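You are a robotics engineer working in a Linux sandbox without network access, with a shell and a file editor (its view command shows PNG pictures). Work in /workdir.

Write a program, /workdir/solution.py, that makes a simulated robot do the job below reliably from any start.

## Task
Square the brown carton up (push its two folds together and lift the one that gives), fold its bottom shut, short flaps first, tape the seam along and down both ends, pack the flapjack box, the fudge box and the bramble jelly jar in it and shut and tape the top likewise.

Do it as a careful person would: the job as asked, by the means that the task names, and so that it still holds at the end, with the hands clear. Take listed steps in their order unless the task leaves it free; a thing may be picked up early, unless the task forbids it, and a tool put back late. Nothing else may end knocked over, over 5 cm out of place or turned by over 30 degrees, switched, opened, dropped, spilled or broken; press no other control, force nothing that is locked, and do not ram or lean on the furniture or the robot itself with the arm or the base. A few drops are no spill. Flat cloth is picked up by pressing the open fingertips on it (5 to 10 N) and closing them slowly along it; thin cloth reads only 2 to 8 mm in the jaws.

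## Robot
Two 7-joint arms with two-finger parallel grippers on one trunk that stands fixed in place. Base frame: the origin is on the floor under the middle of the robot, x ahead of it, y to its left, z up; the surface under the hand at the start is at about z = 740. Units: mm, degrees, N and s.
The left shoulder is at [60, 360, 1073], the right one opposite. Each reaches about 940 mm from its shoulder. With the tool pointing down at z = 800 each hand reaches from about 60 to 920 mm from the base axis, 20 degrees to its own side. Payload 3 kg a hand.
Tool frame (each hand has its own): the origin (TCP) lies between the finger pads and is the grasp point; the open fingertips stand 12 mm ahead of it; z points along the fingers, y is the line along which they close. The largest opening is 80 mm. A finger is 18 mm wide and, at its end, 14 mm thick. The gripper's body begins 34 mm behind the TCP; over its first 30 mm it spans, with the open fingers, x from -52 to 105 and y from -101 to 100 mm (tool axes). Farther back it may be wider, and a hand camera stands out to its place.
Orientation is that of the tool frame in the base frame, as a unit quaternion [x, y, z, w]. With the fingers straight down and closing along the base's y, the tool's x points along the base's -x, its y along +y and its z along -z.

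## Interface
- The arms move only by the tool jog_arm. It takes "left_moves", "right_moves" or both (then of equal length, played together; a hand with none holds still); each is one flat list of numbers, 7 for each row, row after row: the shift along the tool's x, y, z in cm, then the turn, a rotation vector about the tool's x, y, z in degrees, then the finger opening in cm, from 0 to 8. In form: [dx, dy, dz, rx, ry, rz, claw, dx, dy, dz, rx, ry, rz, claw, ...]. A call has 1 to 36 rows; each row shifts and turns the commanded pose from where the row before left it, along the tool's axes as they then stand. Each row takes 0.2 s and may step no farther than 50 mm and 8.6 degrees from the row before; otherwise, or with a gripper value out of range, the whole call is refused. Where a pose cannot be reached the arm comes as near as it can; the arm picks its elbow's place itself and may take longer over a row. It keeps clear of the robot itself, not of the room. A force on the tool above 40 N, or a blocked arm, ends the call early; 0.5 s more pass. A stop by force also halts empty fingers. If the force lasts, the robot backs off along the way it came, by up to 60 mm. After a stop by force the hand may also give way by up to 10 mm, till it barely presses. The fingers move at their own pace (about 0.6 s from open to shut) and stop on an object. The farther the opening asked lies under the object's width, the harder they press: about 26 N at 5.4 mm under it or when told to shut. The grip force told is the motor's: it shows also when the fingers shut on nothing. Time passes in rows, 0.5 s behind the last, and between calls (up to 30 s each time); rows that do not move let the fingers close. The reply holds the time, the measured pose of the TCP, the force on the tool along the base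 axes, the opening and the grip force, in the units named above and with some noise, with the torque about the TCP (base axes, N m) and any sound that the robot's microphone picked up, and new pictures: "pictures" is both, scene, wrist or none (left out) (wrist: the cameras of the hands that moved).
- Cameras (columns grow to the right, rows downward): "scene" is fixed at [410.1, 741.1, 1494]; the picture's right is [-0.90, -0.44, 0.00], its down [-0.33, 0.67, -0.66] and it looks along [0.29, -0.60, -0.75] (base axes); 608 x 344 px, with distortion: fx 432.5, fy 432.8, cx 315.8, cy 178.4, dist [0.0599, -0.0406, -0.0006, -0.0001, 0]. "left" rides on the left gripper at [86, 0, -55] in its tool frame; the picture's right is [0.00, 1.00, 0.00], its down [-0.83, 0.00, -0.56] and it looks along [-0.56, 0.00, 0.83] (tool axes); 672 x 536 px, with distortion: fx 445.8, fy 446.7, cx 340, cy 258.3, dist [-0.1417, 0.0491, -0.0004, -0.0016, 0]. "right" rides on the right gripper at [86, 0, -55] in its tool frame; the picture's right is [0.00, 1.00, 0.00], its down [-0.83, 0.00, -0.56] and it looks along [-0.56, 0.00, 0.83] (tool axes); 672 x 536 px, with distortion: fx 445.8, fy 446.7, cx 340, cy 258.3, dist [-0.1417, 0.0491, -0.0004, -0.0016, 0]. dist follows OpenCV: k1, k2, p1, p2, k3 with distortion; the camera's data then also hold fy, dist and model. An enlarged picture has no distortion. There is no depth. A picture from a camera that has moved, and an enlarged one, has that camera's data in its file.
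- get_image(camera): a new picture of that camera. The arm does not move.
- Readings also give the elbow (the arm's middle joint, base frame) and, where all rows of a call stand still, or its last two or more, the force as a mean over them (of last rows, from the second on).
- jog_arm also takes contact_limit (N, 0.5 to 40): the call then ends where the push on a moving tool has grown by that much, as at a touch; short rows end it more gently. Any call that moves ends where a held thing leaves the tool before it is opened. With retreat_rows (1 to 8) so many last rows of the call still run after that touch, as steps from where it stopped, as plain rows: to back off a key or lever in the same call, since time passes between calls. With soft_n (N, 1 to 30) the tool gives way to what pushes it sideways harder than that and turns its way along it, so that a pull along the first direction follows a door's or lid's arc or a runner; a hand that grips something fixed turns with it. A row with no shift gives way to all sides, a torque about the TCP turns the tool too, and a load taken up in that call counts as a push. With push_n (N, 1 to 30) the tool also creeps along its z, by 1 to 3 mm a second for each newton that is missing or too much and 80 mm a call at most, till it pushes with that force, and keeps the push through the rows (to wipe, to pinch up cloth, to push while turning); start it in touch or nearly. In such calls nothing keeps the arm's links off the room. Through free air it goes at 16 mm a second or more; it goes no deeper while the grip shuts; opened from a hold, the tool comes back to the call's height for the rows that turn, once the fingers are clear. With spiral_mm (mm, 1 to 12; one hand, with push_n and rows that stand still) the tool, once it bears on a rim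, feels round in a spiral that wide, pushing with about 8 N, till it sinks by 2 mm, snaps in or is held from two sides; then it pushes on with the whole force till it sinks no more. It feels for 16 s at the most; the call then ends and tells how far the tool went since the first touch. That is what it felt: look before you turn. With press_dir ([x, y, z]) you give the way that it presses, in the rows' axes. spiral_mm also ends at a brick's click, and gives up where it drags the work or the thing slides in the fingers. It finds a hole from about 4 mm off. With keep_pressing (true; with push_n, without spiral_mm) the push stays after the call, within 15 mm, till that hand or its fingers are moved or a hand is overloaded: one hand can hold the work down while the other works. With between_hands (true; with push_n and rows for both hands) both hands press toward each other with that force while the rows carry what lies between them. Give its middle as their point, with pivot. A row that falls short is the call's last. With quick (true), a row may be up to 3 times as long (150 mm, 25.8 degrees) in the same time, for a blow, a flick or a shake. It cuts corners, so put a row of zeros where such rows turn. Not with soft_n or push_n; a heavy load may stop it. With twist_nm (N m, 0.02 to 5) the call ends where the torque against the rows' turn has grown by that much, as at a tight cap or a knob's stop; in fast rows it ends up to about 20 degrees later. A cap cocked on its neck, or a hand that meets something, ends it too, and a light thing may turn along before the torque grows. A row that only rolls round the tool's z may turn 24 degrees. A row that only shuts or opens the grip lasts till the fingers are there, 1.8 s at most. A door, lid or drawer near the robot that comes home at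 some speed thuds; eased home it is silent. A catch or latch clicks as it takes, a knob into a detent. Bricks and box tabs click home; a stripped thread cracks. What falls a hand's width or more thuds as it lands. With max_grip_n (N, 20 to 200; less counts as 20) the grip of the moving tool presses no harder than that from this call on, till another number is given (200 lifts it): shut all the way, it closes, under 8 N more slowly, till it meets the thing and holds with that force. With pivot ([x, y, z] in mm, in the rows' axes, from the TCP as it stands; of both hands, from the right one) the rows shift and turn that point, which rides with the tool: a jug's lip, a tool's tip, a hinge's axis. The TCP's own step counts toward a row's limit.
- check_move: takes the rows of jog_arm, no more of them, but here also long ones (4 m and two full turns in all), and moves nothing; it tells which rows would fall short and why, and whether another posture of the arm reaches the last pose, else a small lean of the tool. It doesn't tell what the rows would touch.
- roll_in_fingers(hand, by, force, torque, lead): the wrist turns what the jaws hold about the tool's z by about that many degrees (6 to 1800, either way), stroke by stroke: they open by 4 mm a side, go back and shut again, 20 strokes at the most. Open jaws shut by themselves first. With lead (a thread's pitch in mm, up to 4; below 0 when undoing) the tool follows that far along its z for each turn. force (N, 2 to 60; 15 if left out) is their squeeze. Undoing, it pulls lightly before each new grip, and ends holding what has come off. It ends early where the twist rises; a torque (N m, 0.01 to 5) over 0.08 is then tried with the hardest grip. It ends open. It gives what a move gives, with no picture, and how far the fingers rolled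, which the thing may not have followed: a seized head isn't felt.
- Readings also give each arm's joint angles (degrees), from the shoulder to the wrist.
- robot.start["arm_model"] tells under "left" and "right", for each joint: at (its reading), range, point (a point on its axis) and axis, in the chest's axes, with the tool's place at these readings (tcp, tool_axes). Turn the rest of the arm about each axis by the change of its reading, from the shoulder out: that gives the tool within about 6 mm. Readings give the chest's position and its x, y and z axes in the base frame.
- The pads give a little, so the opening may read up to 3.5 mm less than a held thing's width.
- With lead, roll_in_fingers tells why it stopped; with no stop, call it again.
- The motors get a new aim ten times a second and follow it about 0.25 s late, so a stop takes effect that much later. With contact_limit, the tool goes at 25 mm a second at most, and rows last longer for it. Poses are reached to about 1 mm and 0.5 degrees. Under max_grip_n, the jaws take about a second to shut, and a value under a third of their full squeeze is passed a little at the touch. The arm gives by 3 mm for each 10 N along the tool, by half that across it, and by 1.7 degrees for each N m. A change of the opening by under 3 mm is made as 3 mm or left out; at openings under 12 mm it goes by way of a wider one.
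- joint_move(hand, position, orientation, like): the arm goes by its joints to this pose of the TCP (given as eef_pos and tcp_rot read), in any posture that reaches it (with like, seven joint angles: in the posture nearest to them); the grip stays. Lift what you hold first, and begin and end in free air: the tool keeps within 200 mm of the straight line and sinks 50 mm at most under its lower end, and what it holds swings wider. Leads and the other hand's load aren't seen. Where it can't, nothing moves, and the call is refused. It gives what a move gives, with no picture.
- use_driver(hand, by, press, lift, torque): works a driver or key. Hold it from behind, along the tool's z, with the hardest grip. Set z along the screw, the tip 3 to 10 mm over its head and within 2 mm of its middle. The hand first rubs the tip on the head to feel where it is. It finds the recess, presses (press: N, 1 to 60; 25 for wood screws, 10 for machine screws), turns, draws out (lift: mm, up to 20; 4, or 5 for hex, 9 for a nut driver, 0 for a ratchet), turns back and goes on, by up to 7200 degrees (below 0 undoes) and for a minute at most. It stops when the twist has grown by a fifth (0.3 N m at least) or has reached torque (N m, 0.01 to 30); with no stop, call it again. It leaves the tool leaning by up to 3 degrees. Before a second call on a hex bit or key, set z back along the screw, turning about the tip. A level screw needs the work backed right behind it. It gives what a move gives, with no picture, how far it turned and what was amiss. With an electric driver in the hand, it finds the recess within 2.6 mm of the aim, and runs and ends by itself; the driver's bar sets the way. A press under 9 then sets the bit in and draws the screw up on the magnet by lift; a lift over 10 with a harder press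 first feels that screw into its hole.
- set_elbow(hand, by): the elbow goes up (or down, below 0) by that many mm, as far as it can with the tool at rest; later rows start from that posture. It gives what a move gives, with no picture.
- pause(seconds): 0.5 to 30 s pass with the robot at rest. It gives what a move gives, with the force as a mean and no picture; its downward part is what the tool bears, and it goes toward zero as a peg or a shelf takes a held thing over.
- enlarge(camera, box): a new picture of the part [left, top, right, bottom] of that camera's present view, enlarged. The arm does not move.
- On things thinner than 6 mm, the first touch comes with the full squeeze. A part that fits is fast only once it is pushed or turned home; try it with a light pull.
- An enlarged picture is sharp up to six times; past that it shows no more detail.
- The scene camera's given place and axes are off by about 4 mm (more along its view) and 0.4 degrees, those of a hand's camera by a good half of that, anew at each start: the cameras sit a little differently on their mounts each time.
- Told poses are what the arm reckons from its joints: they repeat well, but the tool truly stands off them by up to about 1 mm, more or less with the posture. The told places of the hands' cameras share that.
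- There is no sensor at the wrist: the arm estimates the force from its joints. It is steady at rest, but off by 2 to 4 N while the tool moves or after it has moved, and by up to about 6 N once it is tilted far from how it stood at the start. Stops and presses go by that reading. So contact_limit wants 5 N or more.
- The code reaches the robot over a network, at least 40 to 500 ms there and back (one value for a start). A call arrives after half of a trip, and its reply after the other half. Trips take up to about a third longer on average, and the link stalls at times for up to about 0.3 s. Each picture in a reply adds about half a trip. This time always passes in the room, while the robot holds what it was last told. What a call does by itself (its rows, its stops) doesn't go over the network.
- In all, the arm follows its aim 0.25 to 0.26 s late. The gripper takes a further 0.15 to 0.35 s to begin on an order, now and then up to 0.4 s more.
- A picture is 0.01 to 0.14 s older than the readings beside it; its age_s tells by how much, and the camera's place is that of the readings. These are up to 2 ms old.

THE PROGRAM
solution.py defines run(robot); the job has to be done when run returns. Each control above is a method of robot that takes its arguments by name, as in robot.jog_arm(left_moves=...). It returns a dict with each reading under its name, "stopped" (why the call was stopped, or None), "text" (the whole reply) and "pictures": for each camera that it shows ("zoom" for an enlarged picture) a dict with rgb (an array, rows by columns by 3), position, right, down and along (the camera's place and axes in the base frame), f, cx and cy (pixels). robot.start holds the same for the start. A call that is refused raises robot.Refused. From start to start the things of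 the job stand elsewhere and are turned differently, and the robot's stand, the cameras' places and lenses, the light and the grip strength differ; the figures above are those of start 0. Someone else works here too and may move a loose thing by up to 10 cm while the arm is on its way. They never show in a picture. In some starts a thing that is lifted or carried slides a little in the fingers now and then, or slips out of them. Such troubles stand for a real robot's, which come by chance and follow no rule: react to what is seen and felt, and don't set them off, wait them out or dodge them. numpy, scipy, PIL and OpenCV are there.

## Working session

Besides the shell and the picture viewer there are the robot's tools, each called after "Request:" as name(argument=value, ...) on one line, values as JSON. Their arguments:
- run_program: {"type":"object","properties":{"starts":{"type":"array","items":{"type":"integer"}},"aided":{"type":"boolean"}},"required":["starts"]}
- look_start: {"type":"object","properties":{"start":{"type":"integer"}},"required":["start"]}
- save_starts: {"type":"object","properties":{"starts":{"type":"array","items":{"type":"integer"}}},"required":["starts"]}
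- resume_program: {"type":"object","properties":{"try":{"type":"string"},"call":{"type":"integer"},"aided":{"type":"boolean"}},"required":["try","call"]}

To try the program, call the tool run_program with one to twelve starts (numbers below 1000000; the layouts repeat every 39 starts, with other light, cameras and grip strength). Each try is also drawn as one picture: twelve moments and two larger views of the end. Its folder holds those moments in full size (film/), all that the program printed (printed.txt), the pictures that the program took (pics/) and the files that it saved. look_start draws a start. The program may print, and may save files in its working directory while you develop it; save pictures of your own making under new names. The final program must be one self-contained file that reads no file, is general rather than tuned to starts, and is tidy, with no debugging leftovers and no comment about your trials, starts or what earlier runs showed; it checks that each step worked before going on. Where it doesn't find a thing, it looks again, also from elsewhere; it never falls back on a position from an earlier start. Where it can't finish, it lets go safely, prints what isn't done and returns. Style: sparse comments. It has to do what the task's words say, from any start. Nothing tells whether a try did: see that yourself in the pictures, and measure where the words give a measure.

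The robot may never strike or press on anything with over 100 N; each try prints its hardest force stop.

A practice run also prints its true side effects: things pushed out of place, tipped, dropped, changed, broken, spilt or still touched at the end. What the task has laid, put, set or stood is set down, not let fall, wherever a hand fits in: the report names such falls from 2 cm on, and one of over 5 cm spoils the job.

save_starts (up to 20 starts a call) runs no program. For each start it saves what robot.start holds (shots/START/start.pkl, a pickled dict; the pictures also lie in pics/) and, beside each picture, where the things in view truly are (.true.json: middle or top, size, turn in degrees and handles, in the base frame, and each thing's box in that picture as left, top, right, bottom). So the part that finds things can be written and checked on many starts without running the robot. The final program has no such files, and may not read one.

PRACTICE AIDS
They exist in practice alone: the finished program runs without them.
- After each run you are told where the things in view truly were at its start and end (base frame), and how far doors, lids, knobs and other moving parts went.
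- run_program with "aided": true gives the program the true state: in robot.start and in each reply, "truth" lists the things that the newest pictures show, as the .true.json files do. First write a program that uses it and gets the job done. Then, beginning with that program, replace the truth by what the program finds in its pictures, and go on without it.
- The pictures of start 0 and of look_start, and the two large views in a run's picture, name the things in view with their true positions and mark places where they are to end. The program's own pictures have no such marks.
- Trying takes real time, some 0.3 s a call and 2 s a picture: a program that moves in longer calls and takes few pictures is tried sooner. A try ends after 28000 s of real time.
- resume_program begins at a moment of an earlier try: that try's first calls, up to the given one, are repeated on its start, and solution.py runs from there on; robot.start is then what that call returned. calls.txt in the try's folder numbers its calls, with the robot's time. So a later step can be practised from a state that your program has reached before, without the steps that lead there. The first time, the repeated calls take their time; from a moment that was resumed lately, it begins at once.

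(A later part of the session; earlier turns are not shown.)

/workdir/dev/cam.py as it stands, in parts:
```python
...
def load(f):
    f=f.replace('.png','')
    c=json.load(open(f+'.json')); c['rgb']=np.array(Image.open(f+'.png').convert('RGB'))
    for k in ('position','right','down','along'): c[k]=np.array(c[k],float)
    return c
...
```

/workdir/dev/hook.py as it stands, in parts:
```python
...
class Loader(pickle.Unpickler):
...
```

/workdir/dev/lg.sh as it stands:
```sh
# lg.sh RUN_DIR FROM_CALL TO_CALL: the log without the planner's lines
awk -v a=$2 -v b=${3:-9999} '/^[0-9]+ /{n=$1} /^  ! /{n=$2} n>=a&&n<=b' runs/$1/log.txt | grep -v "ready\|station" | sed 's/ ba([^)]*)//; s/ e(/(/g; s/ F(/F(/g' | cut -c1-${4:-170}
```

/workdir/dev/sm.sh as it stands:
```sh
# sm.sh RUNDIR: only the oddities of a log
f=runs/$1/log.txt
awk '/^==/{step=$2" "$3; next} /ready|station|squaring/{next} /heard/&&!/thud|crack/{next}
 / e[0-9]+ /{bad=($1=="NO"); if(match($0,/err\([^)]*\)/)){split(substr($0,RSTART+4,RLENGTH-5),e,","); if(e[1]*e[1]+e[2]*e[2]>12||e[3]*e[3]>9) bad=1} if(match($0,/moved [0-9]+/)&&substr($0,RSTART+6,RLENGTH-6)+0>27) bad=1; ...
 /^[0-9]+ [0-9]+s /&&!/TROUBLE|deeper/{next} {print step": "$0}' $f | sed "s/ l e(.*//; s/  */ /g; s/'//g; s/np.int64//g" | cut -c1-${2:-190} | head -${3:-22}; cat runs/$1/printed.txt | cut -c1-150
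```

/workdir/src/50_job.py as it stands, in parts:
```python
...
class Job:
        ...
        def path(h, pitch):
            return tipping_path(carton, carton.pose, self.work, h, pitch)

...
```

```bash
cd /workdir; for s in 67 39 46 48; do echo "#### $s"; sh dev/sm.sh 050_start$s 190 30; done
```

```text
#### 67
5 fold_short_flaps: ! 69 swerve left (4,-31,38,158,53,43,100) (-5,-2,42,148,45,24,96) (36,-2,1,148,42,24,98) other (80,36,-52,106,61,56,78)
5 fold_short_flaps: ! 69 swerve right (78,60,-78,85,80,86,78) (94,60,-77,105,85,77,73) (80,36,-52,106,61,56,78) other (36,-2,1,148,42,24,98)
7 tape: refused it found no way there; nothing moved
7 tape: NO 133 e27 strip [0.58, 0.55] strip [0.16] strip [] 
11 spread_long_flaps: ! 166 swerve left (77,-9,-53,132,14,49,-81) (78,10,-53,135,41,40,-104) (129,-22,-105,138,-6,32,-70) other (-74,-34,108,127,67,48,-92)
15 fold_short_flaps: ! 233 swerve right (-103,-61,110,88,82,78,76) (-90,-61,113,105,88,69,70) (-112,-38,144,106,61,46,77) other (-8,15,45,148,40,9,94)
15 fold_short_flaps: ! 233 jog_arm {right hand out of reach, approached as far as the arm can: row 16 (row 16: the arm would meet the other arm; short by 9.0 mm and 0.0 degrees)}
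15 fold_short_flaps: 233 496s TROUBLE a hand did not reach its place
15 fold_short_flaps: ! 234 swerve left (-8,15,45,148,40,9,94) (-13,-15,47,146,47,39,95) (-12,-3,48,148,46,26,93) other (-112,-38,144,106,61,46,77)
15 fold_short_flaps: ! 234 jog_arm {left hand out of reach, approached as far as the arm can: row 5 (row 5: the arm would meet the other arm; short by 20.0 mm and 0.0 degrees)}
15 fold_short_flaps: ! 242 swerve left (-24,-32,69,157,77,44,81) (-76,-27,115,142,83,37,68) (7,12,32,146,50,12,86) other (-109,-40,141,106,65,48,75)
17 tape: NO 305 e63 strip [0.61, 0.53] strip [0.13] strip [] 
17 tape: end call 309 real 1353 s cpu 136
#### 39
4 spread_long_flaps: ! 46 swerve left (23,1,1,112,20,66,-91) (23,8,2,121,23,52,-97) (8,8,18,121,20,51,-95) other (115,36,-89,126,63,57,-81)
5 fold_short_flaps: ! 59 swerve left (-12,-25,48,149,52,49,86) (-20,9,55,139,27,27,97) (87,8,-52,137,48,35,83) other (77,35,-52,109,62,52,84)
5 fold_short_flaps: ! 59 swerve right (76,60,-80,89,81,84,82) (92,61,-78,107,87,75,78) (77,35,-52,109,62,52,84) other (87,8,-52,137,48,35,83)
7 tape: refused it found no way there; nothing moved
7 tape: NO 124 e25 strip [0.68, 0.55] strip [0.06] strip [] 
7 tape: NO 126 e26 strip [0.68, 0.55] strip [0.06] strip [0.06] 
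7 tape: NO 126 e27 strip [0.68, 0.55] strip [0.06] strip [0.06] 
7 tape: 126 322s TROUBLE the tape does not lie along the seam and down both ends
7 tape: ! 151 swerve right (-97,16,140,153,137,67,-12) (-93,5,152,160,148,72,-64) (-78,7,137,160,147,71,-65) other (79,22,-63,126,69,67,-130)
7 tape: NO 168 e33 strip [0.67, 0.55] strip [0.04] strip [] 
7 tape: NO 170 e34 strip [0.67, 0.55] strip [0.04] strip [0.08] 
7 tape: NO 170 e35 strip [0.67, 0.55] strip [0.04] strip [0.08] 
7 tape: 170 420s TROUBLE the tape does not lie along the seam and down both ends
7 tape: ! 181 swerve right (-122,-42,130,125,42,53,-28) (-86,-14,89,119,13,78,-10) (-105,-24,108,126,23,66,-17) other (35,45,-26,51,26,94,-130)
7 tape: ! 181 jog_arm stopped in row 7 (right hand): the held thing left the tool; the commanded pose is now the measured one {}
7 tape: 181 437s TROUBLE a move was stopped in row 7 (right hand): the held thing left the tool
7 tape: end call 185 real 855 s cpu 68
Stopped: a move was stopped in row 7 (right hand): the held thing left the tool. Not done: tape the bottom, turn the carton over, pack the flapjack bo
#### 46
0 survey: 12 e5 find bramble jelly jar [None, 0.9 0.44 39] err(0.6,-2.0,5.1) (0,90,-18)
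5 fold_short_flaps: ! 58 swerve left (7,-20,33,150,45,42,93) (3,7,34,138,33,27,96) (44,5,-7,138,40,30,91) other (-92,-43,112,113,73,60,78)
6 fold_long_flaps: ! 71 swerve right (-61,-31,87,136,31,56,-68) (-36,24,75,138,56,4,-97) (-47,11,83,138,54,15,-89) other (-23,27,57,120,-30,49,-56)
6 fold_long_flaps: ! 71 jog_arm stopped in row 19 (right hand): the arm was blocked (forearm on something outside); the commanded pose is now {the right forearm leant on something, up to 60 
6 fold_long_flaps: 71 226s TROUBLE a move was stopped in row 19 (right hand): the arm was blocked (forearm on something outside)
6 fold_long_flaps: refused it found no way there; nothing moved
6 fold_long_flaps: ! 75 other posture right (-45,-8,81,137,13,17,-61) (-75,10,109,138,26,22,-67)
6 fold_long_flaps: ! 75 joint_move stopped (right hand): the force on the tool passed its limit at 57 N (the readings are from after the stop); t {}
6 fold_long_flaps: 75 233s TROUBLE a move was stopped (right hand): the force on the tool passed its limit at 57 N (the readings are from after the stop)
6 fold_long_flaps: NO 84 e18 confirm carton 2.4 2.4 0.20 101 32.4 306 err(0.3,-32.2,0.5) 
6 fold_long_flaps: 88 e19 find carton [0.3 0.51 459] err(-1.0,-0.5,0.8) moved 31 (0,-59,65,-65,73)
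6 fold_long_flaps: ! 101 swerve right (-86,-21,120,129,94,38,-111) (-97,25,128,137,-1,38,-42) (-33,-27,55,132,54,57,-79) other (-22,0,36,114,30,70,-105)
7 tape: ! 128 swerve right (-96,13,140,150,140,68,-12) (-91,2,151,156,150,71,-63) (-78,2,138,156,150,71,-63) other (-35,21,56,126,32,45,-112)
7 tape: NO 145 e28 strip [0.50, 0.56] strip [0.34] strip [] 
14 pack: 223 e48 find bramble jelly jar [None, 1.0 0.57 40] err(-2.0,-0.9,4.4) (0,90,-17)
14 pack: 226 e49 confirm bramble jelly jar 1.4 1.2 0.80 56 3.1 57 err(-1.7,-0.9,5.0) 
14 pack: NO 242 e52 confirm bramble jelly jar 0.8 2.9 0.04 2 95.2 31 err(64.9,1.7,0.0) 
14 pack: 245 e53 find bramble jelly jar [0.8 0.83 40, 1.2 0.33 23] err(-1.2,0.0,0.0) moved 67 (0,0,0)
15 fold_short_flaps: NO 273 e59 changed 344 (9,22) 
15 fold_short_flaps: 273 688s TROUBLE the short flaps did not stay folded
15 fold_short_flaps: NO 287 e62 changed 348 (6,23) 
15 fold_short_flaps: 287 727s TROUBLE the short flaps did not stay folded
15 fold_short_flaps: NO 301 e65 changed 345 (7,23) 
15 fold_short_flaps: 301 766s TROUBLE the short flaps did not stay folded
15 fold_short_flaps: end call 305 real 1275 s cpu 108
Stopped: the short flaps did not stay folded. Not done: fold the top shut, tape the top.
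#### 48
0 survey: ! 3 swerve left (12,-5,4,133,11,44,-46) (17,23,7,83,-11,78,-64) (3,25,26,83,-19,79,-60) other (26,17,5,95,-2,68,31)
5 fold_short_flaps: ! 58 swerve left (-31,-28,63,144,58,52,85) (-86,-19,116,132,59,42,79) (12,9,20,134,33,29,96) other (62,37,-39,98,55,54,84)
7 tape: refused it found no way there; nothing moved
7 tape: refused it found no way there; nothing moved
7 tape: NO 125 e25 strip [0.49, 0.57] strip [0.16] strip [] 
7 tape: NO 127 e26 strip [0.49, 0.57] strip [0.16] strip [0.03] 
7 tape: NO 127 e27 strip [0.49, 0.57] strip [0.16] strip [0.03] 
7 tape: 127 321s TROUBLE the tape does not lie along the seam and down both ends
7 tape: refused it found no way there; nothing moved
7 tape: NO 171 e33 strip [0.50, 0.56] strip [0.16] strip [] 
7 tape: NO 173 e34 strip [0.50, 0.56] strip [0.16] strip [0.02] 
7 tape: NO 173 e35 strip [0.50, 0.56] strip [0.16] strip [0.02] 
7 tape: 173 419s TROUBLE the tape does not lie along the seam and down both ends
7 tape: refused it found no way there; nothing moved
7 tape: NO 216 e41 strip [0.50, 0.54] strip [0.14] strip [] 
7 tape: NO 218 e42 strip [0.50, 0.54] strip [0.14] strip [0.03] 
7 tape: NO 218 e43 strip [0.50, 0.54] strip [0.14] strip [0.03] 
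7 tape: 218 516s TROUBLE the tape does not lie along the seam and down both ends
7 tape: end call 222 real 1136 s cpu 117
Stopped: the tape does not lie along the seam and down both ends. Not done: tape the bottom, turn the carton over, pack the flapjack box, pack the fud
```

```bash
cd /workdir; cat src/10_geom.py src/20_arm.py
```

```text
"""Square a carton up, shut and tape its bottom, pack three goods, shut and tape its top."""
import collections
import contextlib
import copy
import itertools
from functools import partial

import cv2
import numpy as np
from scipy.optimize import least_squares
from scipy.spatial.transform import Rotation

X, Y, Z = np.eye(3)
ORIGIN = np.eye(4)
HANDS = ('left', 'right')
SIDE = {'left': 1, 'right': -1}
OTHER = {'left': 'right', 'right': 'left'}
inv = np.linalg.inv


class Trouble(Exception):
    pass


class Dropped(Trouble):
    pass


class NoWay(Trouble):
    pass


# Geometry. A pose is a 4 x 4 matrix; lengths are in mm, angles in degrees.

def vec(*a):
    return np.array(a, float)


def sin(a):
    return np.sin(np.radians(a))


def cos(a):
    return np.cos(np.radians(a))


def unit(v):
    return np.asarray(v, float) / np.linalg.norm(v)


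def wrap(a, period=360):
    return (a + period / 2) % period - period / 2


def pose(p=(0, 0, 0), R=np.eye(3)):
    T = ORIGIN.copy()
    T[:3, :3], T[:3, 3] = R, p
    return T


def shift(*p):
    return pose(np.hstack(p))


def turn(axis, angle):
    return pose(R=cv2.Rodrigues(axis * np.radians(angle))[0])


def facing(z, x):
    z = unit(z)
    x = unit(x - z * (z @ x))
    return pose(R=np.column_stack([x, np.cross(z, x), z]))


def planar(x, y, yaw, z=0):
    return shift(x, y, z) @ turn(Z, yaw)


def yaw_of(T):
    return np.degrees(np.arctan2(T[1, 0], T[0, 0]))


def apply(T, P):
    return np.asarray(P, float) @ T[:3, :3].T + T[:3, 3]


def rotvec(A, B):
    return cv2.Rodrigues(A[:3, :3].T @ B[:3, :3])[0].ravel()


def blend(A, B, t):
    return pose(A[:3, 3] + t * (B[:3, 3] - A[:3, 3]), A[:3, :3] @ cv2.Rodrigues(t * rotvec(A, B))[0])


def raised(T, z):
    T = T.copy()
    T[2, 3] = z
    return T


def corners(lo, hi):
    return np.array(list(itertools.product(*zip(lo, hi))), float)


def dense(paths, step, swing):
    """Cuts paths of equal length into steps together; also gives each step's leg."""
    out, legs = {h: [p[0]] for h, p in paths.items()}, [0]
    for k in range(1, len(next(iter(paths.values())))):
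        n = max(max(np.linalg.norm(p[k][:3, 3] - p[k - 1][:3, 3]) / step,
                    np.degrees(np.linalg.norm(rotvec(p[k - 1], p[k]))) / swing) for p in paths.values())
        n = max(1, int(np.ceil(n)))
        legs += [k] * n
        for h, p in paths.items():
            out[h] += [blend(p[k - 1], p[k], i / n) for i in range(1, n + 1)]
    return out, legs


class Box:
    def __init__(self, T, lo, hi):
        self.pose, self.lo, self.hi = T, vec(*lo), vec(*hi)

    def moved(self, T):
        solid = copy.copy(self)
        solid.pose = T @ self.pose
        return solid

    def wire(self):
        """84 points along the edges."""
        P = apply(self.pose, corners(self.lo, self.hi))
        return np.linspace(P[[0, 0, 0, 3, 3, 3, 5, 5, 5, 6, 6, 6]], P[[1, 2, 4, 1, 2, 7, 1, 4, 7, 2, 4, 7]], 7).reshape(-1, 3)

    def beyond(self, P):
        return np.maximum(self.lo[:, None] - P, P - self.hi[:, None])

    def distance(self, P):
        back = self.pose[:3, :3].T
        d = self.beyond(back @ P.reshape(-1, 3).T - back @ self.pose[:3, 3:])
        return (np.sqrt((np.maximum(d, 0) ** 2).sum(0)) + np.minimum(d.max(0), 0)).reshape(P.shape[:-1])

    def points(self, step):
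        ticks = [np.linspace(a, b, int((b - a) / step) + 2) for a, b in zip(self.lo, self.hi)]
        P = apply(self.pose, np.stack(np.meshgrid(*ticks), -1).reshape(-1, 3))
        return P[np.abs(self.distance(P)) < step / 4]


class Can(Box):
    def __init__(self, T, radius, bottom, top):
        super().__init__(T, (-radius, -radius, bottom), (radius, radius, top))

    def wire(self):
        a, r = np.arange(84) * 360 / 42, self.hi[0]
        return apply(self.pose, np.c_[r * cos(a), r * sin(a), np.repeat([self.lo[2], self.hi[2]], 42)])

    def beyond(self, P):
        return np.stack([np.hypot(P[0], P[1]) - self.hi[0], super().beyond(P)[2]])


def margin(points, path, solids):
    """How near the points come to the solids while they ride along the path."""
    P = np.array([apply(T, points) for T in dense({0: path}, 20, 12)[0][0]])
    return min([s.distance(P).min() for s in solids], default=np.inf)


def apart(A, B, lever=2.5):
    return np.linalg.norm(A[:2, 3] - B[:2, 3]) + lever * abs(wrap(yaw_of(A) - yaw_of(B)))

# The arms: kinematics, and the choice of a posture that keeps the links off the room.

LINKS = np.array([turn(X, twist) @ shift(a, 0, d) for a, d, twist in (
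    (0, 0, 0), (0, 0, -90), (0, 316, 90), (82.5, 0, 90), (-82.5, 384, -90), (0, 0, 90), (88, 0, 90))])
SIGNS = {'left': vec(-1, 1, -1, -1, -1, -1, -1), 'right': vec(1, 1, 1, -1, 1, -1, 1)}
ZERO = vec(0, 0, 0, 0, 0, 180, 0)
LOWEST, HIGHEST = vec(-164, -99, -164, 6, -164, -33, -209), vec(164, 99, 164, 174, 164, 179, 119)
FLANGE = 207
# Balls round the links: link, centre, radius.
BALLS = np.array([
    (1, 0, -120, 0, 62), (1, 0, -170, 0, 62), (2, 0, 0, -100, 62), (2, 0, 0, -55, 57), (2, 82, 60, 0, 56),
    (2, 82, 20, 0, 56), (3, 0, 0, 20, 56), (3, 0, 0, 60, 56), (3, -82, 95, 0, 58), (3, -82, 55, 0, 56),
    (4, 0, 0, -220, 56), (4, 0, 50, -180, 46), (4, 0, 80, -130, 36), (4, 0, 85, -70, 40), (4, 0, 82, 0, 52),
    (4, 0, 30, 0, 52), (5, 0, 0, 9, 52), (5, 88, 35, 0, 48), (5, 88, -15, 0, 48), (5, 45, 0, 0, 50)], float)
ELBOW_BALLS = slice(2, 11)
# Balls in the tool frame.
HAND_BALLS = [(0, 0, -130, 48), (0, 0, -165, 46), (0, -62, -128, 26), (0, 90, -115, 15), (88, 0, -64, 20), (-41, 0, -62, 18)]
HAND_BALLS += [(0, y, z, 21) for y in range(-80, 81, 40) for z in (-54, -88)]
FINGER_BALLS = [(0, y, -3, 15) for y in (-45, 0, 45)]
SEEDS = np.array([(a, b, c, 100, e, 70, -45) for a in (-70, -35, 0, 35, 70, 100) for b in (-25, 25, 60)
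                  for c in range(-90, 91, 30) for e in (0, 80, -80)], float)
DETOURS = np.random.default_rng(0).normal(size=(50, 7)) * np.linspace(0, 1, 50)[:, None] * [40, 40, 40, 40, 30, 30, 0]
# An arm from moment to moment: its balls, points along its forearm, and the room round its elbow.
Sweep = collections.namedtuple('Sweep', 'balls forearm room')


class Arm:
    def __init__(self, hand, shoulder):
        self.sign, self.shoulder = SIGNS[hand], shoulder
        self.carry([])

    def carry(self, load):
        balls = np.vstack([BALLS] + [(6, -x, -y, z + FLANGE, r) for x, y, z, r in HAND_BALLS + load + FINGER_BALLS])
        self.centres = np.column_stack([np.kron(np.arange(7) == link, (x, y, z, 1)) for link, x, y, z, _ in balls])
        self.radii = balls[:, 4]

    def frames(self, Q):
        Q = np.radians(np.atleast_2d(Q) * self.sign + ZERO)
        T = np.tile(LINKS, (len(Q), 1, 1, 1))
        c, s, x, y = np.cos(Q)[..., None], np.sin(Q)[..., None], LINKS[..., 0], LINKS[..., 1]
        T[..., 0], T[..., 1] = c * x + s * y, c * y - s * x
        T[:, 0, :3, 3] += self.shoulder
        for j in range(1, 7):
            T[:, j] = T[:, j - 1] @ T[:, j]
        return T

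    def tool(self, q):
        return self.frames(q)[0, 6] @ shift(0, 0, FLANGE) @ turn(Z, 180)

    def solve(self, Q, goal, rounds=3):
        """Least joint motion from each posture to the goal, as the robot does it in a jog."""
        Q = np.array(np.atleast_2d(Q), float)
        for k in range(rounds + 1):
            T = self.frames(Q)
            tcp = T[:, 6, :3, 3] + FLANGE * T[:, 6, :3, 2]
            R = T[:, 6, :3, :3] * [-1, -1, 1]
            e = np.c_[(goal[:3, 3] - tcp) / 1000, Rotation.from_matrix(goal[:3, :3] @ R.transpose(0, 2, 1)).as_rotvec()]
            if k == rounds:
                return Q, 1000 * np.linalg.norm(e[:, :3], axis=1) + np.degrees(np.linalg.norm(e[:, 3:], axis=1))
            axes = T[:, :, :3, 2] * self.sign[:, None]
            Jt = np.concatenate([np.cross(axes, tcp[:, None] - T[:, :, :3, 3]) / 1000, axes], 2)
            d = (Jt @ np.linalg.solve(Jt.transpose(0, 2, 1) @ Jt + 2e-5 * np.eye(6), e[..., None]))[..., 0]
            Q += np.degrees(d * np.minimum(1, .35 / (np.abs(d).max(1, keepdims=True) + 1e-9)))

    def balls(self, Q):
        P = (self.frames(Q).transpose(0, 2, 1, 3).reshape(-1, 4, 28) @ self.centres).transpose(0, 2, 1)
        return P * np.c_[np.ones((len(self.radii), 3)), self.radii]

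    def sweep(self, Q, boxes):
        T, P = self.frames(Q), self.balls(Q)
        elbow = P[:, ELBOW_BALLS]
        room = np.min([np.full(elbow.shape[:2], 900)] + [b.distance(elbow[..., :3].copy()) - elbow[..., 3] for b in boxes], (0, 2))
        return Sweep(P, np.linspace(T[:, 3, :3, 3], T[:, 4, :3, 3], 7, axis=1), room)

    def postures(self, goal):
        Q, miss = self.solve(SEEDS, goal, 14)
        middle = (LOWEST + HIGHEST) / 2
        Q = wrap(Q - middle) + middle
        Q = Q[(miss < .5) & (slack(Q) > .1)]
        return Q[np.unique(np.round(Q / 12), axis=0, return_index=True)[1]]

    def clearance(self, Q, boxes, count=None):
        P = self.balls(Q)[:, :count]
        centres = P[..., :3].copy()
        return (np.min([b.distance(centres) for b in boxes], 0) - P[..., 3]).min(1)

    def follow(self, Q, path, boxes, count=len(BALLS)):
        """How well the path goes from each posture (1 is at ease, under 0 fails), and the joints at its corners."""
        worst, track = np.ones(len(Q)), [Q]
        poses, legs = dense({0: path}, 60, 12)
        for T, leg in zip(poses[0], legs):
            Q, alive = Q.copy(), worst > 0
            if alive.any():
                after, miss = self.solve(Q[alive], T)
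                worst[alive] = np.min([worst[alive], self.clearance(after, boxes, count) / 30, slack(after), (after[:, 3] - 22) / 15,
                                       (45 - np.abs(after - Q[alive]).max(1)) / 15, np.where(miss > 1, -miss, 1)], 0)
                Q[alive] = after
            track[leg:] = [Q]
        return worst, np.stack(track, 1)

    def route(self, start, end, boxes):
        """A swing from posture to posture, straight or by way of a third: its score, stops and course."""
        vias = (start + end) / 2 + DETOURS
        for vias in (vias[:1], vias[slack(vias) > .2]):
            if len(vias):
                course = np.concatenate([np.linspace(start, vias, 7, axis=1)[:, 1:], np.linspace(vias, end, 7, axis=1)[:, 1:]], 1)
                score = np.minimum(1, self.clearance(course.reshape(-1, 7), boxes).reshape(len(vias), -1).min(1) / 20)
                k = np.argmax(score - np.linalg.norm(vias - (start + end) / 2, axis=1) / 400)
                found = score[k], [end] if len(vias) == 1 else [vias[k], end], np.vstack([start, course[k]])
                if score[k] > .6:
                    break
        return found

    def courses(self, path, boxes):
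        """The scores and joints of the postures in which the path goes, the best first."""
        score, track = self.follow(self.postures(path[0]), path, boxes)
        return [(score[i], track[i]) for i in np.argsort(-score) if score[i] > 0]


def hand_parts(opening):
    parts = [Box(ORIGIN, (-20, -101, -108), (20, 101, -34)), Box(ORIGIN, (-52, -16, -80), (-20, 16, -45)),
             Box(shift(88, 0, -64) @ turn(Y, -34), (-16, -14, -12), (16, 14, 9))]
    for T in (shift(0, opening / 2, 0), turn(Z, 180) @ shift(0, opening / 2, 0)):
        parts += [Box(T, (-9, 0, -6), (9, 14, 12)), Box(T, (-10, 0, -14), (10, 20, -6)), Box(T, (-11, 0, -34), (11, 26, -14))]
    return parts


def gap_between(A, B):
    """Least distance of two arms' balls, the fingers left out, moment by moment."""
    A, B = A[..., :-len(FINGER_BALLS), None, :], B[..., None, :-len(FINGER_BALLS), :]
    return (np.sqrt(sum((A[..., k] - B[..., k]) ** 2 for k in range(3))) - A[..., 3] - B[..., 3]).min((-1, -2))


def harmony(a, b, count=None):
    """How well two sweeps go together. The robot swerves the elbows when the forearms near each other, which takes room."""
    a, b = (Sweep(*[values[:count] for values in sweep]) for sweep in (a, b))
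    crowding = np.maximum(0, 260 - np.linalg.norm(a.forearm[:, :, None] - b.forearm[:, None], axis=-1).min((1, 2)))
    room = np.minimum(a.room, b.room)
    return min(gap_between(a.balls, b.balls).min() / 35, (np.maximum(room - 3 * crowding, room / 15) / 30).min())


def slack(Q):
    return (np.minimum(Q - LOWEST, HIGHEST - Q) / [20, 20, 20, 8, 20, 20, 20]).min(-1)
```

```bash
cd /workdir; for s in 70 60 55 77 57; do echo "#### $s"; sh dev/sm.sh 050_start$s 170 24; done
```

```text
#### 70
7 tape: ! 131 jog_arm {the right upper arm leant on something, up to 24 N: }
7 tape: 131 372s deeper
7 tape: ! 132 jog_arm {the right upper arm leant on something, up to 10 N: }
7 tape: 132 373s deeper
7 tape: ! 133 jog_arm {the right upper arm leant on something, up to 7 N: }
7 tape: 133 374s deeper
7 tape: ! 134 jog_arm {the right upper arm leant on something, up to 7 N: }
7 tape: ! 135 jog_arm {the right upper arm leant on something, up to 11 N: }
7 tape: ! 136 jog_arm {the right upper arm leant on something, up to 8 N: }
7 tape: NO 149 e29 strip [0.52, 0.48] strip [-0.01] strip [] 
7 tape: NO 151 e30 strip [0.52, 0.48] strip [-0.01] strip [] 
7 tape: NO 153 e31 strip [0.52, 0.48] strip [-0.01] strip [0.45] 
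7 tape: 153 416s TROUBLE the tape does not lie along the seam and down both ends
7 tape: ! 179 jog_arm {the right upper arm leant on something, up to 24 N: }
7 tape: 179 485s deeper
7 tape: ! 180 jog_arm {the right upper arm leant on something, up to 10 N: }
7 tape: 180 486s deeper
7 tape: ! 181 jog_arm {the right upper arm leant on something, up to 7 N: }
7 tape: 181 487s deeper
7 tape: ! 182 jog_arm {the right upper arm leant on something, up to 7 N: }
7 tape: ! 183 jog_arm {the right upper arm leant on something, up to 12 N: }
7 tape: ! 184 jog_arm {the right upper arm leant on something, up to 9 N: }
7 tape: ! 191 jog_arm {right hand out of reach, approached as far as the arm can: "row 1 (row 1: the arm cant take that pose from this posture; short by 0.0 mm and 3.0 de
7 tape: 191 509s TROUBLE a hand did not reach its place
Stopped: the tape does not lie along the seam and down both ends. Not done: tape the bottom, turn the carton over, pack the flapjack box, pack the fud
#### 60
7 tape: refused it found no way there; nothing moved
7 tape: 125 307s deeper
7 tape: 126 308s deeper
7 tape: 127 308s deeper
7 tape: 131 319s deeper
7 tape: 132 320s deeper
7 tape: 133 321s deeper
7 tape: 134 322s deeper
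7 tape: ! 139 swerve right (-79,-18,42,157,65,135,-2) (-75,-18,32,171,39,119,-67) (-32,-18,-15,172,39,115,-46) other (-3,67,69,96,-54,29,-19)
7 tape: ! 139 jog_arm {right hand out of reach, approached as far as the arm can: "row 21 (row 21: the arm would meet the robots body; short by 5.0 mm and 1.0 degrees)", 
7 tape: 139 340s TROUBLE a hand did not reach its place
7 tape: ! 140 jog_arm {the right upper arm leant on something, up to 18 N: }
7 tape: ! 141 jog_arm {the right upper arm leant on something, up to 20 N: }
7 tape: refused it found no way there; nothing moved
7 tape: refused it found no way there; nothing moved
7 tape: ! 144 joint_move {the right upper arm leant on something, up to 18 N: }
7 tape: refused it found no way there; nothing moved
7 tape: ! 146 jog_arm {the right upper arm leant on something, up to 13 N: }
7 tape: ! 147 joint_move {the right upper arm leant on something, up to 12 N: }
7 tape: 156 e27 find tape gun [0.5 0.94 121] err(0.6,0.7,0.5) moved 33 
7 tape: NO 166 e29 confirm carton 2.0 2.6 0.11 36 107.5 190 err(-28.1,-47.5,-20.7) 
7 tape: 168 e30 find carton [0.7 0.65 226] err(-0.9,-2.9,0.2) moved 73 (-1,45,70,46,79)
7 tape: 170 399s TROUBLE the arms have no way to their next move
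7 tape: 189 430s TROUBLE the arms have no way to their next move
Stopped: the arms have no way to their next move. Not done: tape the bottom, turn the carton over, pack the flapjack box, pack the fudge box, pack the
#### 55
6 fold_long_flaps: NO 91 e21 changed 340 (31,-97) 
6 fold_long_flaps: 91 250s TROUBLE the long flaps did not stay folded
6 fold_long_flaps: NO 97 e22 confirm carton 3.7 0.8 0.23 126 235.0 85 err(0.3,2.1,-0.1) 
6 fold_long_flaps: ! 104 jog_arm stopped in row 7 (left hand): the force on the tool passed its limit at 47 N (the readings are from after the {}
6 fold_long_flaps: 104 275s TROUBLE a move was stopped in row 7 (left hand): the force on the tool passed its limit at 47 N (the readings are from after the stop)
6 fold_long_flaps: NO 110 e24 confirm carton 4.9 0.9 0.20 94 238.1 126 err(-0.6,2.3,0.7) 
6 fold_long_flaps: ! 117 jog_arm stopped in row 7 (left hand): the force on the tool passed its limit at 40 N (the readings are from after the {}
6 fold_long_flaps: 117 297s TROUBLE a move was stopped in row 7 (left hand): the force on the tool passed its limit at 40 N (the readings are from after the stop)
6 fold_long_flaps: end call 121 real 496 s cpu 79
Stopped: a move was stopped in row 7 (left hand): the force on the tool passed its limit at 40 N (the readings are from after the stop). Not done: fol
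#### 77
2 square_up: 40 e10 confirm flat carton 16.5 0.4 0.86 230 16.7 236 err(0.7,2.6,5.8) 
2 square_up: 52 e11 find carton [0.3 0.78 541] err(0.5,-0.0,-0.3) moved 37 (2,0,0,1,0)
5 fold_short_flaps: ! 92 swerve left (39,16,4,93,12,64,-62) (41,22,28,100,-7,39,-190) (16,34,60,98,-34,45,-174) other (-122,-26,108,104,45,82,53)
6 fold_long_flaps: ! 108 swerve right (-20,-18,4,139,-8,57,-99) (-20,-8,7,147,-11,40,-92) (30,-24,-43,138,-27,62,-83) other (-86,-86,87,66,88,94,-66)
6 fold_long_flaps: ! 108 jog_arm stopped in row 1 (right hand): the arm was blocked (forearm on something outside); the commanded pose is now t {the right forearm leant o
6 fold_long_flaps: 108 266s TROUBLE a move was stopped in row 1 (right hand): the arm was blocked (forearm on something outside)
6 fold_long_flaps: ! 110 jog_arm stopped in row 2 (right hand): the arm was blocked (forearm on something outside); the commanded pose is now t {the right forearm leant o
6 fold_long_flaps: ! 116 swerve left (-76,-82,58,136,61,105,-52) (-90,-78,85,58,82,101,-63) (35,47,33,62,-24,78,-29) other (-34,-18,17,139,-3,56,-102)
6 fold_long_flaps: NO 118 e24 confirm carton 1.6 1.9 0.02 9 169.7 77 err(16.9,140.0,11.6) 
6 fold_long_flaps: NO 122 e25 find carton [None] err(16.9,140.0,11.6) (1,-59,53,-58,61)
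6 fold_long_flaps: NO 126 e26 find carton [None] err(16.9,140.0,11.6) (1,-59,53,-58,61)
6 fold_long_flaps: NO 130 e27 find carton [None] err(16.9,140.0,11.6) (1,-59,53,-58,61)
6 fold_long_flaps: 130 308s TROUBLE the carton is not to be seen
6 fold_long_flaps: NO 136 e28 confirm carton 1.8 1.9 0.02 11 169.7 71 err(16.9,140.0,11.6) 
6 fold_long_flaps: NO 140 e29 find carton [None] err(16.9,140.0,11.6) (1,-59,53,-58,61)
6 fold_long_flaps: NO 144 e30 find carton [None] err(16.9,140.0,11.6) (1,-59,53,-58,61)
6 fold_long_flaps: NO 148 e31 find carton [None] err(16.9,140.0,11.6) (1,-59,53,-58,61)
6 fold_long_flaps: 148 332s TROUBLE the carton is not to be seen
6 fold_long_flaps: end call 152 real 599 s cpu 126
Stopped: the carton is not to be seen. Not done: fold the bottom shut, tape the bottom, turn the carton over, pack the flapjack box, pack the fudge bo
#### 57
0 survey: 12 e5 find bramble jelly jar [None, 0.9 0.41 48] err(-0.2,-1.4,6.4) (0,90,-18)
7 tape: refused it found no way there; nothing moved
7 tape: NO 133 e26 changed 268 (23,37) 
7 tape: 133 334s TROUBLE the tape does not hold the flaps
7 tape: NO 176 e32 strip [0.51, 0.57] strip [0.37] strip [] 
7 tape: NO 178 e33 strip [0.51, 0.57] strip [0.37] strip [0.02] 
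7 tape: NO 178 e34 strip [0.51, 0.57] strip [0.37] strip [0.02] 
7 tape: 178 432s TROUBLE the tape does not lie along the seam and down both ends
7 tape: ! 191 other posture right (28,-16,32,61,66,78,31) (-73,-17,90,88,39,97,-2)
7 tape: ! 191 joint_move stopped (left hand): the arm was blocked; the commanded pose is now the measured one {the left forearm leant on something, up to 35 N: }
7 tape: 191 457s TROUBLE a move was stopped (left hand): the arm was blocked
7 tape: end call 201 real 896 s cpu 71
Stopped: a move was stopped (left hand): the arm was blocked. Not done: tape the bottom, turn the carton over, pack the flapjack box, pack the fudge b
```

```bash
cd /workdir; cat dev/ev.py dev/vt.py | head -60; ls runs/050_start48/ev | tr '\n' ' ' | cut -c1-1500; sh dev/lg.sh 050_start48 100 128 200
```

```text
import pickle,glob,sys,cv2,numpy as np
def events(n,run='046'):
    for f in sorted(glob.glob(f'/workdir/runs/{run}_start{n}/ev/*.pkl')):
        e=pickle.load(open(f,'rb')); e['id']=f.split('/')[-1][:-4]
        for s in e['shots']: s['pic']['rgb']=cv2.imdecode(s['pic'].pop('png'),1)
        yield e
def sheet(ims,cols,scale,out):
    ims=[cv2.resize(i,(int(672*scale),int(536*scale)),interpolation=cv2.INTER_AREA) for i in ims]
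    ims+=[ims[0]*0]*(-len(ims)%cols)
    cv2.imwrite(out,np.vstack([np.hstack(ims[i:i+cols]) for i in range(0,len(ims),cols)])[...,::-1])
import sys,time,os; sys.path.insert(0,'/workdir/dev')
from ev import *
for f in sorted(glob.glob('/workdir/src/*.py')): exec(compile(open(f).read(),f,'exec'))
np.set_printoptions(precision=1, suppress=True, linewidth=200)
def make(name,state):
    th={'flat carton':Flat,'carton':Carton,'tape gun':Gun,'packing board':Board,'flapjack box':lambda:Good('flapjack box','green',115,50,40),'fudge box':lambda:Good('fudge box','pink',85,48,36),'bramble jelly jar':lambda:Jar('bramble jelly jar','red',52,52,63)}[name]()
    th.__dict__.update(state); return th
def fingers(T,w): return [Box(T@p.pose,p.lo,p.hi) for p in hand_parts(w)[3:]]
def views(e,cams): return [View(s['pic'],cams[s['cam']],fingers(s['T'][s['cam']],s['w'][s['cam']])) for s in e['shots'] if not(s['loaded'] and s['cam']=='right')]
def draw(f,T,form,reach=3,ev=False):
    out=[]; E={e.view:e for e in f.edges(T,form,reach)}
    for v,m in zip(f.views,f.maps):
        g=np.clip(128+300*v.chroma,0,255); im=np.dstack([g[...,0],0*g[...,0]+128,g[...,1]]).astype(np.uint8)
        if ev: im=np.repeat((128+90*m).astype(np.uint8)[...,None],3,2)
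        im=np.ascontiguousarray(im*v.clear[...,None])
        for _,_,h in v.hulls(wires(f.thing.marks(T,form))): cv2.polylines(im,[np.int32(16*h)],True,(255,255,0),1,cv2.LINE_AA,4)
        if v in E:
            for p in E[v].pixels: cv2.circle(im,np.int32(16*p),28,(255,0,0),-1,cv2.LINE_AA,4)
        out.append(im)
    return out
def err(T,Tt,period=360): D=inv(Tt)@T; return vec(D[0,3],D[1,3],wrap(yaw_of(D),period))
def calibrated(ev,verbose=True):
    cams={h:Camera() for h in HANDS}; V=views(ev[0],cams)+views(ev[1],cams)
    b=Board(); b.pose=ev[0]['board']; balance(V,b); fl=Flat()
    r=fit([(Finder(b,V),b.pose,(),()),(Finder(fl,V),ev[0]['truth'][0],(),())],cameras=list(cams.values()),reaches=(12,8,5,4,3))
    if verbose: print('board',err(r[0].pose,b.pose),r[0][2:],'flat',err(r[1].pose,ev[0]['truth'][0]),r[1][2:],[(c.cast*100,c.slip[:3],c.slip[3:]*10) for c in cams.values()])
    return cams,V,r,b,fl
def ii(v): return '('+','.join('%d'%round(float(a)) for a in v)+')'
class FB:
    notes=[]
    def note(s,*a): s.notes.append(' '.join(map(str,a)))
def eyes_for(B):
    b=Board(); b.pose=B; return Eyes(FB(),b)
e012_001.pkl e012_002.pkl e012_003.pkl e012_004.pkl e012_005.pkl e016_006.pkl e027_007.pkl e031_008.pkl e040_009.pkl e040_010.pkl e044_011.pkl e052_012.pkl e052_013.pkl e056_014.pkl e064_015.pkl e064_016.pkl e068_017.pkl e081_018.pkl e081_019.pkl e083_020.pkl e087_021.pkl e096_022.pkl e125_023.pkl e125_024.pkl e125_025.pkl e127_026.pkl e127_027.pkl e131_028.pkl e135_029.pkl e144_030.pkl e171_031.pkl e171_032.pkl e171_033.pkl e173_034.pkl e173_035.pkl e177_036.pkl e180_037.pkl e189_038.pkl e216_039.pkl e216_040.pkl e216_041.pkl e218_042.pkl e218_043.pkl v000_left.pkl v000_right.pkl v000_scene.pkl v002_left.pkl v004_left.pkl v006_left.pkl v008_right.pkl v010_right.pkl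 v012_right.pkl v015_left.pkl v016_right.pkl v025_left.pkl v027_right.pkl v030_left.pkl v031_right.pkl v038_left.pkl v040_right.pkl v043_left.pkl v044_right.pkl v050_left.pkl v052_right.pkl v055_left.pkl v056_right.pkl v062_left.pkl v064_right.pkl v067_left.pkl v068_right.pkl v079_left.pkl v081_right.pkl v083_right.pkl v087_right.pkl v096_left.pkl v123_left.pkl v125_right.pkl v127_left.pkl v131_right.pkl v135_right.pkl v144_left.pkl v169_left.pkl v171_right.pkl v173_left.pkl v177_right.pkl v180_right.pkl v189_left.pkl v214_left.pkl v216_right.pkl v218_left.pkl 
  ! 100 jog_arm  {'heard': 'rip'}
100 257s far l(0,-1,6)F(-3,0,0) r(2,-1,2)F(7,-3,-2) | br(-82,90,132) 168.0 90 bbf=90 fbf=90 lbf=90 lw=88 rbf=90 rw=88
  ! 101 jog_arm  {'heard': 'rip'}
101 259s up l(0,0,5)F(-4,0,0) r(1,-2,1)F(6,-2,-3) | br(-82,90,132) 168.0 90 bbf=90 fbf=90 lbf=90 lw=88 rbf=90 rw=88
  ! 102 jog_arm  {'heard': 'rip'}
102 264s over l(1,-1,5)F(0,-1,-1) r(1,0,4)F(0,-2,6) | br(-81,90,131) 168.0 90 bbf=90 fbf=90 lbf=90 lw=88 rbf=90 rw=88
  ! 103 jog_arm  {'heard': 'rip, rip'}
103 267s begin l(1,-1,5)F(0,-1,-1) r(0,0,4)F(-1,-3,7) | br(-82,90,131) 168.0 90 bbf=90 fbf=90 lbf=90 lw=88 rbf=90 rw=88
  ! 106 jog_arm  {'heard': 'rip, rip, rip, rip'}
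106 280s along l(0,0,5)F(-1,2,1) r(0,0,3)F(2,-2,5) | br(-81,90,131) 168.0 90 bbf=90 fbf=90 lbf=90 lw=88 rbf=90 rw=88
  ! 108 jog_arm  {'heard': 'rip'}
108 287s near l(2,0,5)F(5,0,-1) r(-3,0,0)F(-7,-1,0) | br(-79,90,131) 168.0 90 bbf=90 fbf=90 ftf=1 lbf=90 lw=88 rbf=90 rw=88
  ! 109 jog_arm  {'heard': 'rip'}
109 288s down l(3,0,5)F(6,0,-1) r(-3,0,0)F(-6,1,0) | br(-79,90,131) 169.0 90 bbf=90 fbf=90 ftf=1 lbf=90 lw=88 rbf=90 rw=88
  ! 110 jog_arm  {'heard': 'snap'}
110 292s cut l(2,0,5)F(4,1,-1) r(0,-1,0)F(-2,0,-3) | br(-79,91,131) 169.0 90 bbf=90 fbf=90 ftf=1 lbf=90 lw=88 rbf=90 rw=88
    refused it found no way there; nothing moved
118 307s down l(0,-1,0)F(0,2,-13) r(-1,-1,0)F(0,-1,-1) | br(-80,91,131) 169.0 90 bbf=90 fbf=90 ftf=1 lbf=90 lw=88 rbf=90 rw=88
121 312s put back l(0,-1,1)F(1,2,-13) r(0,0,0)F(0,0,1) | br(-80,91,131) 169.0 90 bbf=90 fbf=90 ftf=1 lbf=90 lw=88 rbf=90 rw=88
    125 e23 find carton ['0.4 0.49 427'] err(0.4,-0.3,-0.2)  (-2,90,90,90,90)
    125 e24 changed 453 (-51,-83)   
    NO 125 e25 strip ['0.49', '0.57'] strip ['0.16'] strip []   
    NO 127 e26 strip ['0.49', '0.57'] strip ['0.16'] strip ['0.03']   
127 321s taped l(0,0,0)F(0,1,-12) r(0,0,0)F(0,0,1) | br(-80,91,131) 169.0 90 bbf=90 fbf=90 ftf=1 lbf=90 lw=88 rbf=90 rw=88
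    NO 127 e27 strip ['0.49', '0.57'] strip ['0.16'] strip ['0.03']   
127 321s TROUBLE the tape does not lie along the seam and down both ends l(0,0,0)F(0,1,-12) r(0,0,0)F(0,0,1) | br(-80,91,131) 169.0 90 bbf=90 fbf=90 ftf=1 lbf=90 lw=88 rbf=90 rw=88
    131 e28 find tape gun ['0.6 0.93 120'] err(1.2,0.7,-0.2)  
    135 e29 confirm tape gun 1.2 1.2 0.99 67 1.3 69 err(1.3,0.9,-0.3)  
```

```bash
cd /workdir; cat > dev/off.py <<'E'
# offline: loads src + hook loader.  ev(run,k) -> event dict ; pic(run,'v127_left') -> rgb
import glob,os,sys,pickle,time
os.makedirs('/workdir/tmp/dry_off',exist_ok=True); os.chdir('/workdir/tmp/dry_off')
for f in sorted(glob.glob('/workdir/src/*.py'))+['/workdir/dev/hook.py']: exec(compile(open(f).read(),f,'exec'))
DEV['cameras']=collections.defaultdict(Camera)
_lv=load_view
def load_view(file,name):
    if not os.path.exists(file): file='/workdir/runs/%s/ev/%s'%(DEV['run'],os.path.basename(file))
    return _lv(file,name)
def evs(run): return sorted(glob.glob('/workdir/runs/%s/ev/e*.pkl'%run))
def ev(run,k):
    DEV['run']=run; DEV['cameras']=collections.defaultdict(Camera)
    f=k if isinstance(k,str) else glob.glob('/workdir/runs/%s/ev/e*_%03d.pkl'%(run,k))[0]
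    e=Loader(open(f,'rb')).load()
    for n,(c,s) in e['cameras'].items(): DEV['cameras'][n].cast,DEV['cameras'][n].slip=c,s
    return e
def pic(run,name):
    p,_=Loader(open('/workdir/runs/%s/ev/%s.pkl'%(run,name),'rb')).load(); return cv2.imdecode(p['png'],1)
def rgb_of(v): return cv2.imdecode(Loader(open(v.file,'rb')).load()[0]['png'],1)
def sheet(ims,cols,scale,out='/workdir/tmp/a.png'):
    ims=[cv2.resize(i,(int(672*scale),int(536*scale)),interpolation=cv2.INTER_AREA) for i in ims]
    ims+=[ims[0]*0]*(-len(ims)%cols)
    cv2.imwrite(out,np.vstack([np.hstack(ims[i:i+cols]) for i in range(0,len(ims),cols)])[...,::-1])
class FB:
    def __init__(s): s.notes=[]
    def note(s,*a): s.notes.append(' '.join(map(str,a)))
E
cat > tmp/a1.py <<'E'
exec(open('/workdir/dev/off.py').read())
ims=[pic('050_start48','v127_left'),pic('050_start39','v126_left'),pic('050_start57','v178_left'),pic('050_start70','v153_right'),pic('050_start39','v170_left'),pic('050_start48','v125_right')]
sheet(ims,3,.75)
E
ls runs/050_start70/ev | grep "^v1[45]"; python3 tmp/a1.py
```

```text
v147_left.pkl
v149_right.pkl
v153_right.pkl
v157_right.pkl
```

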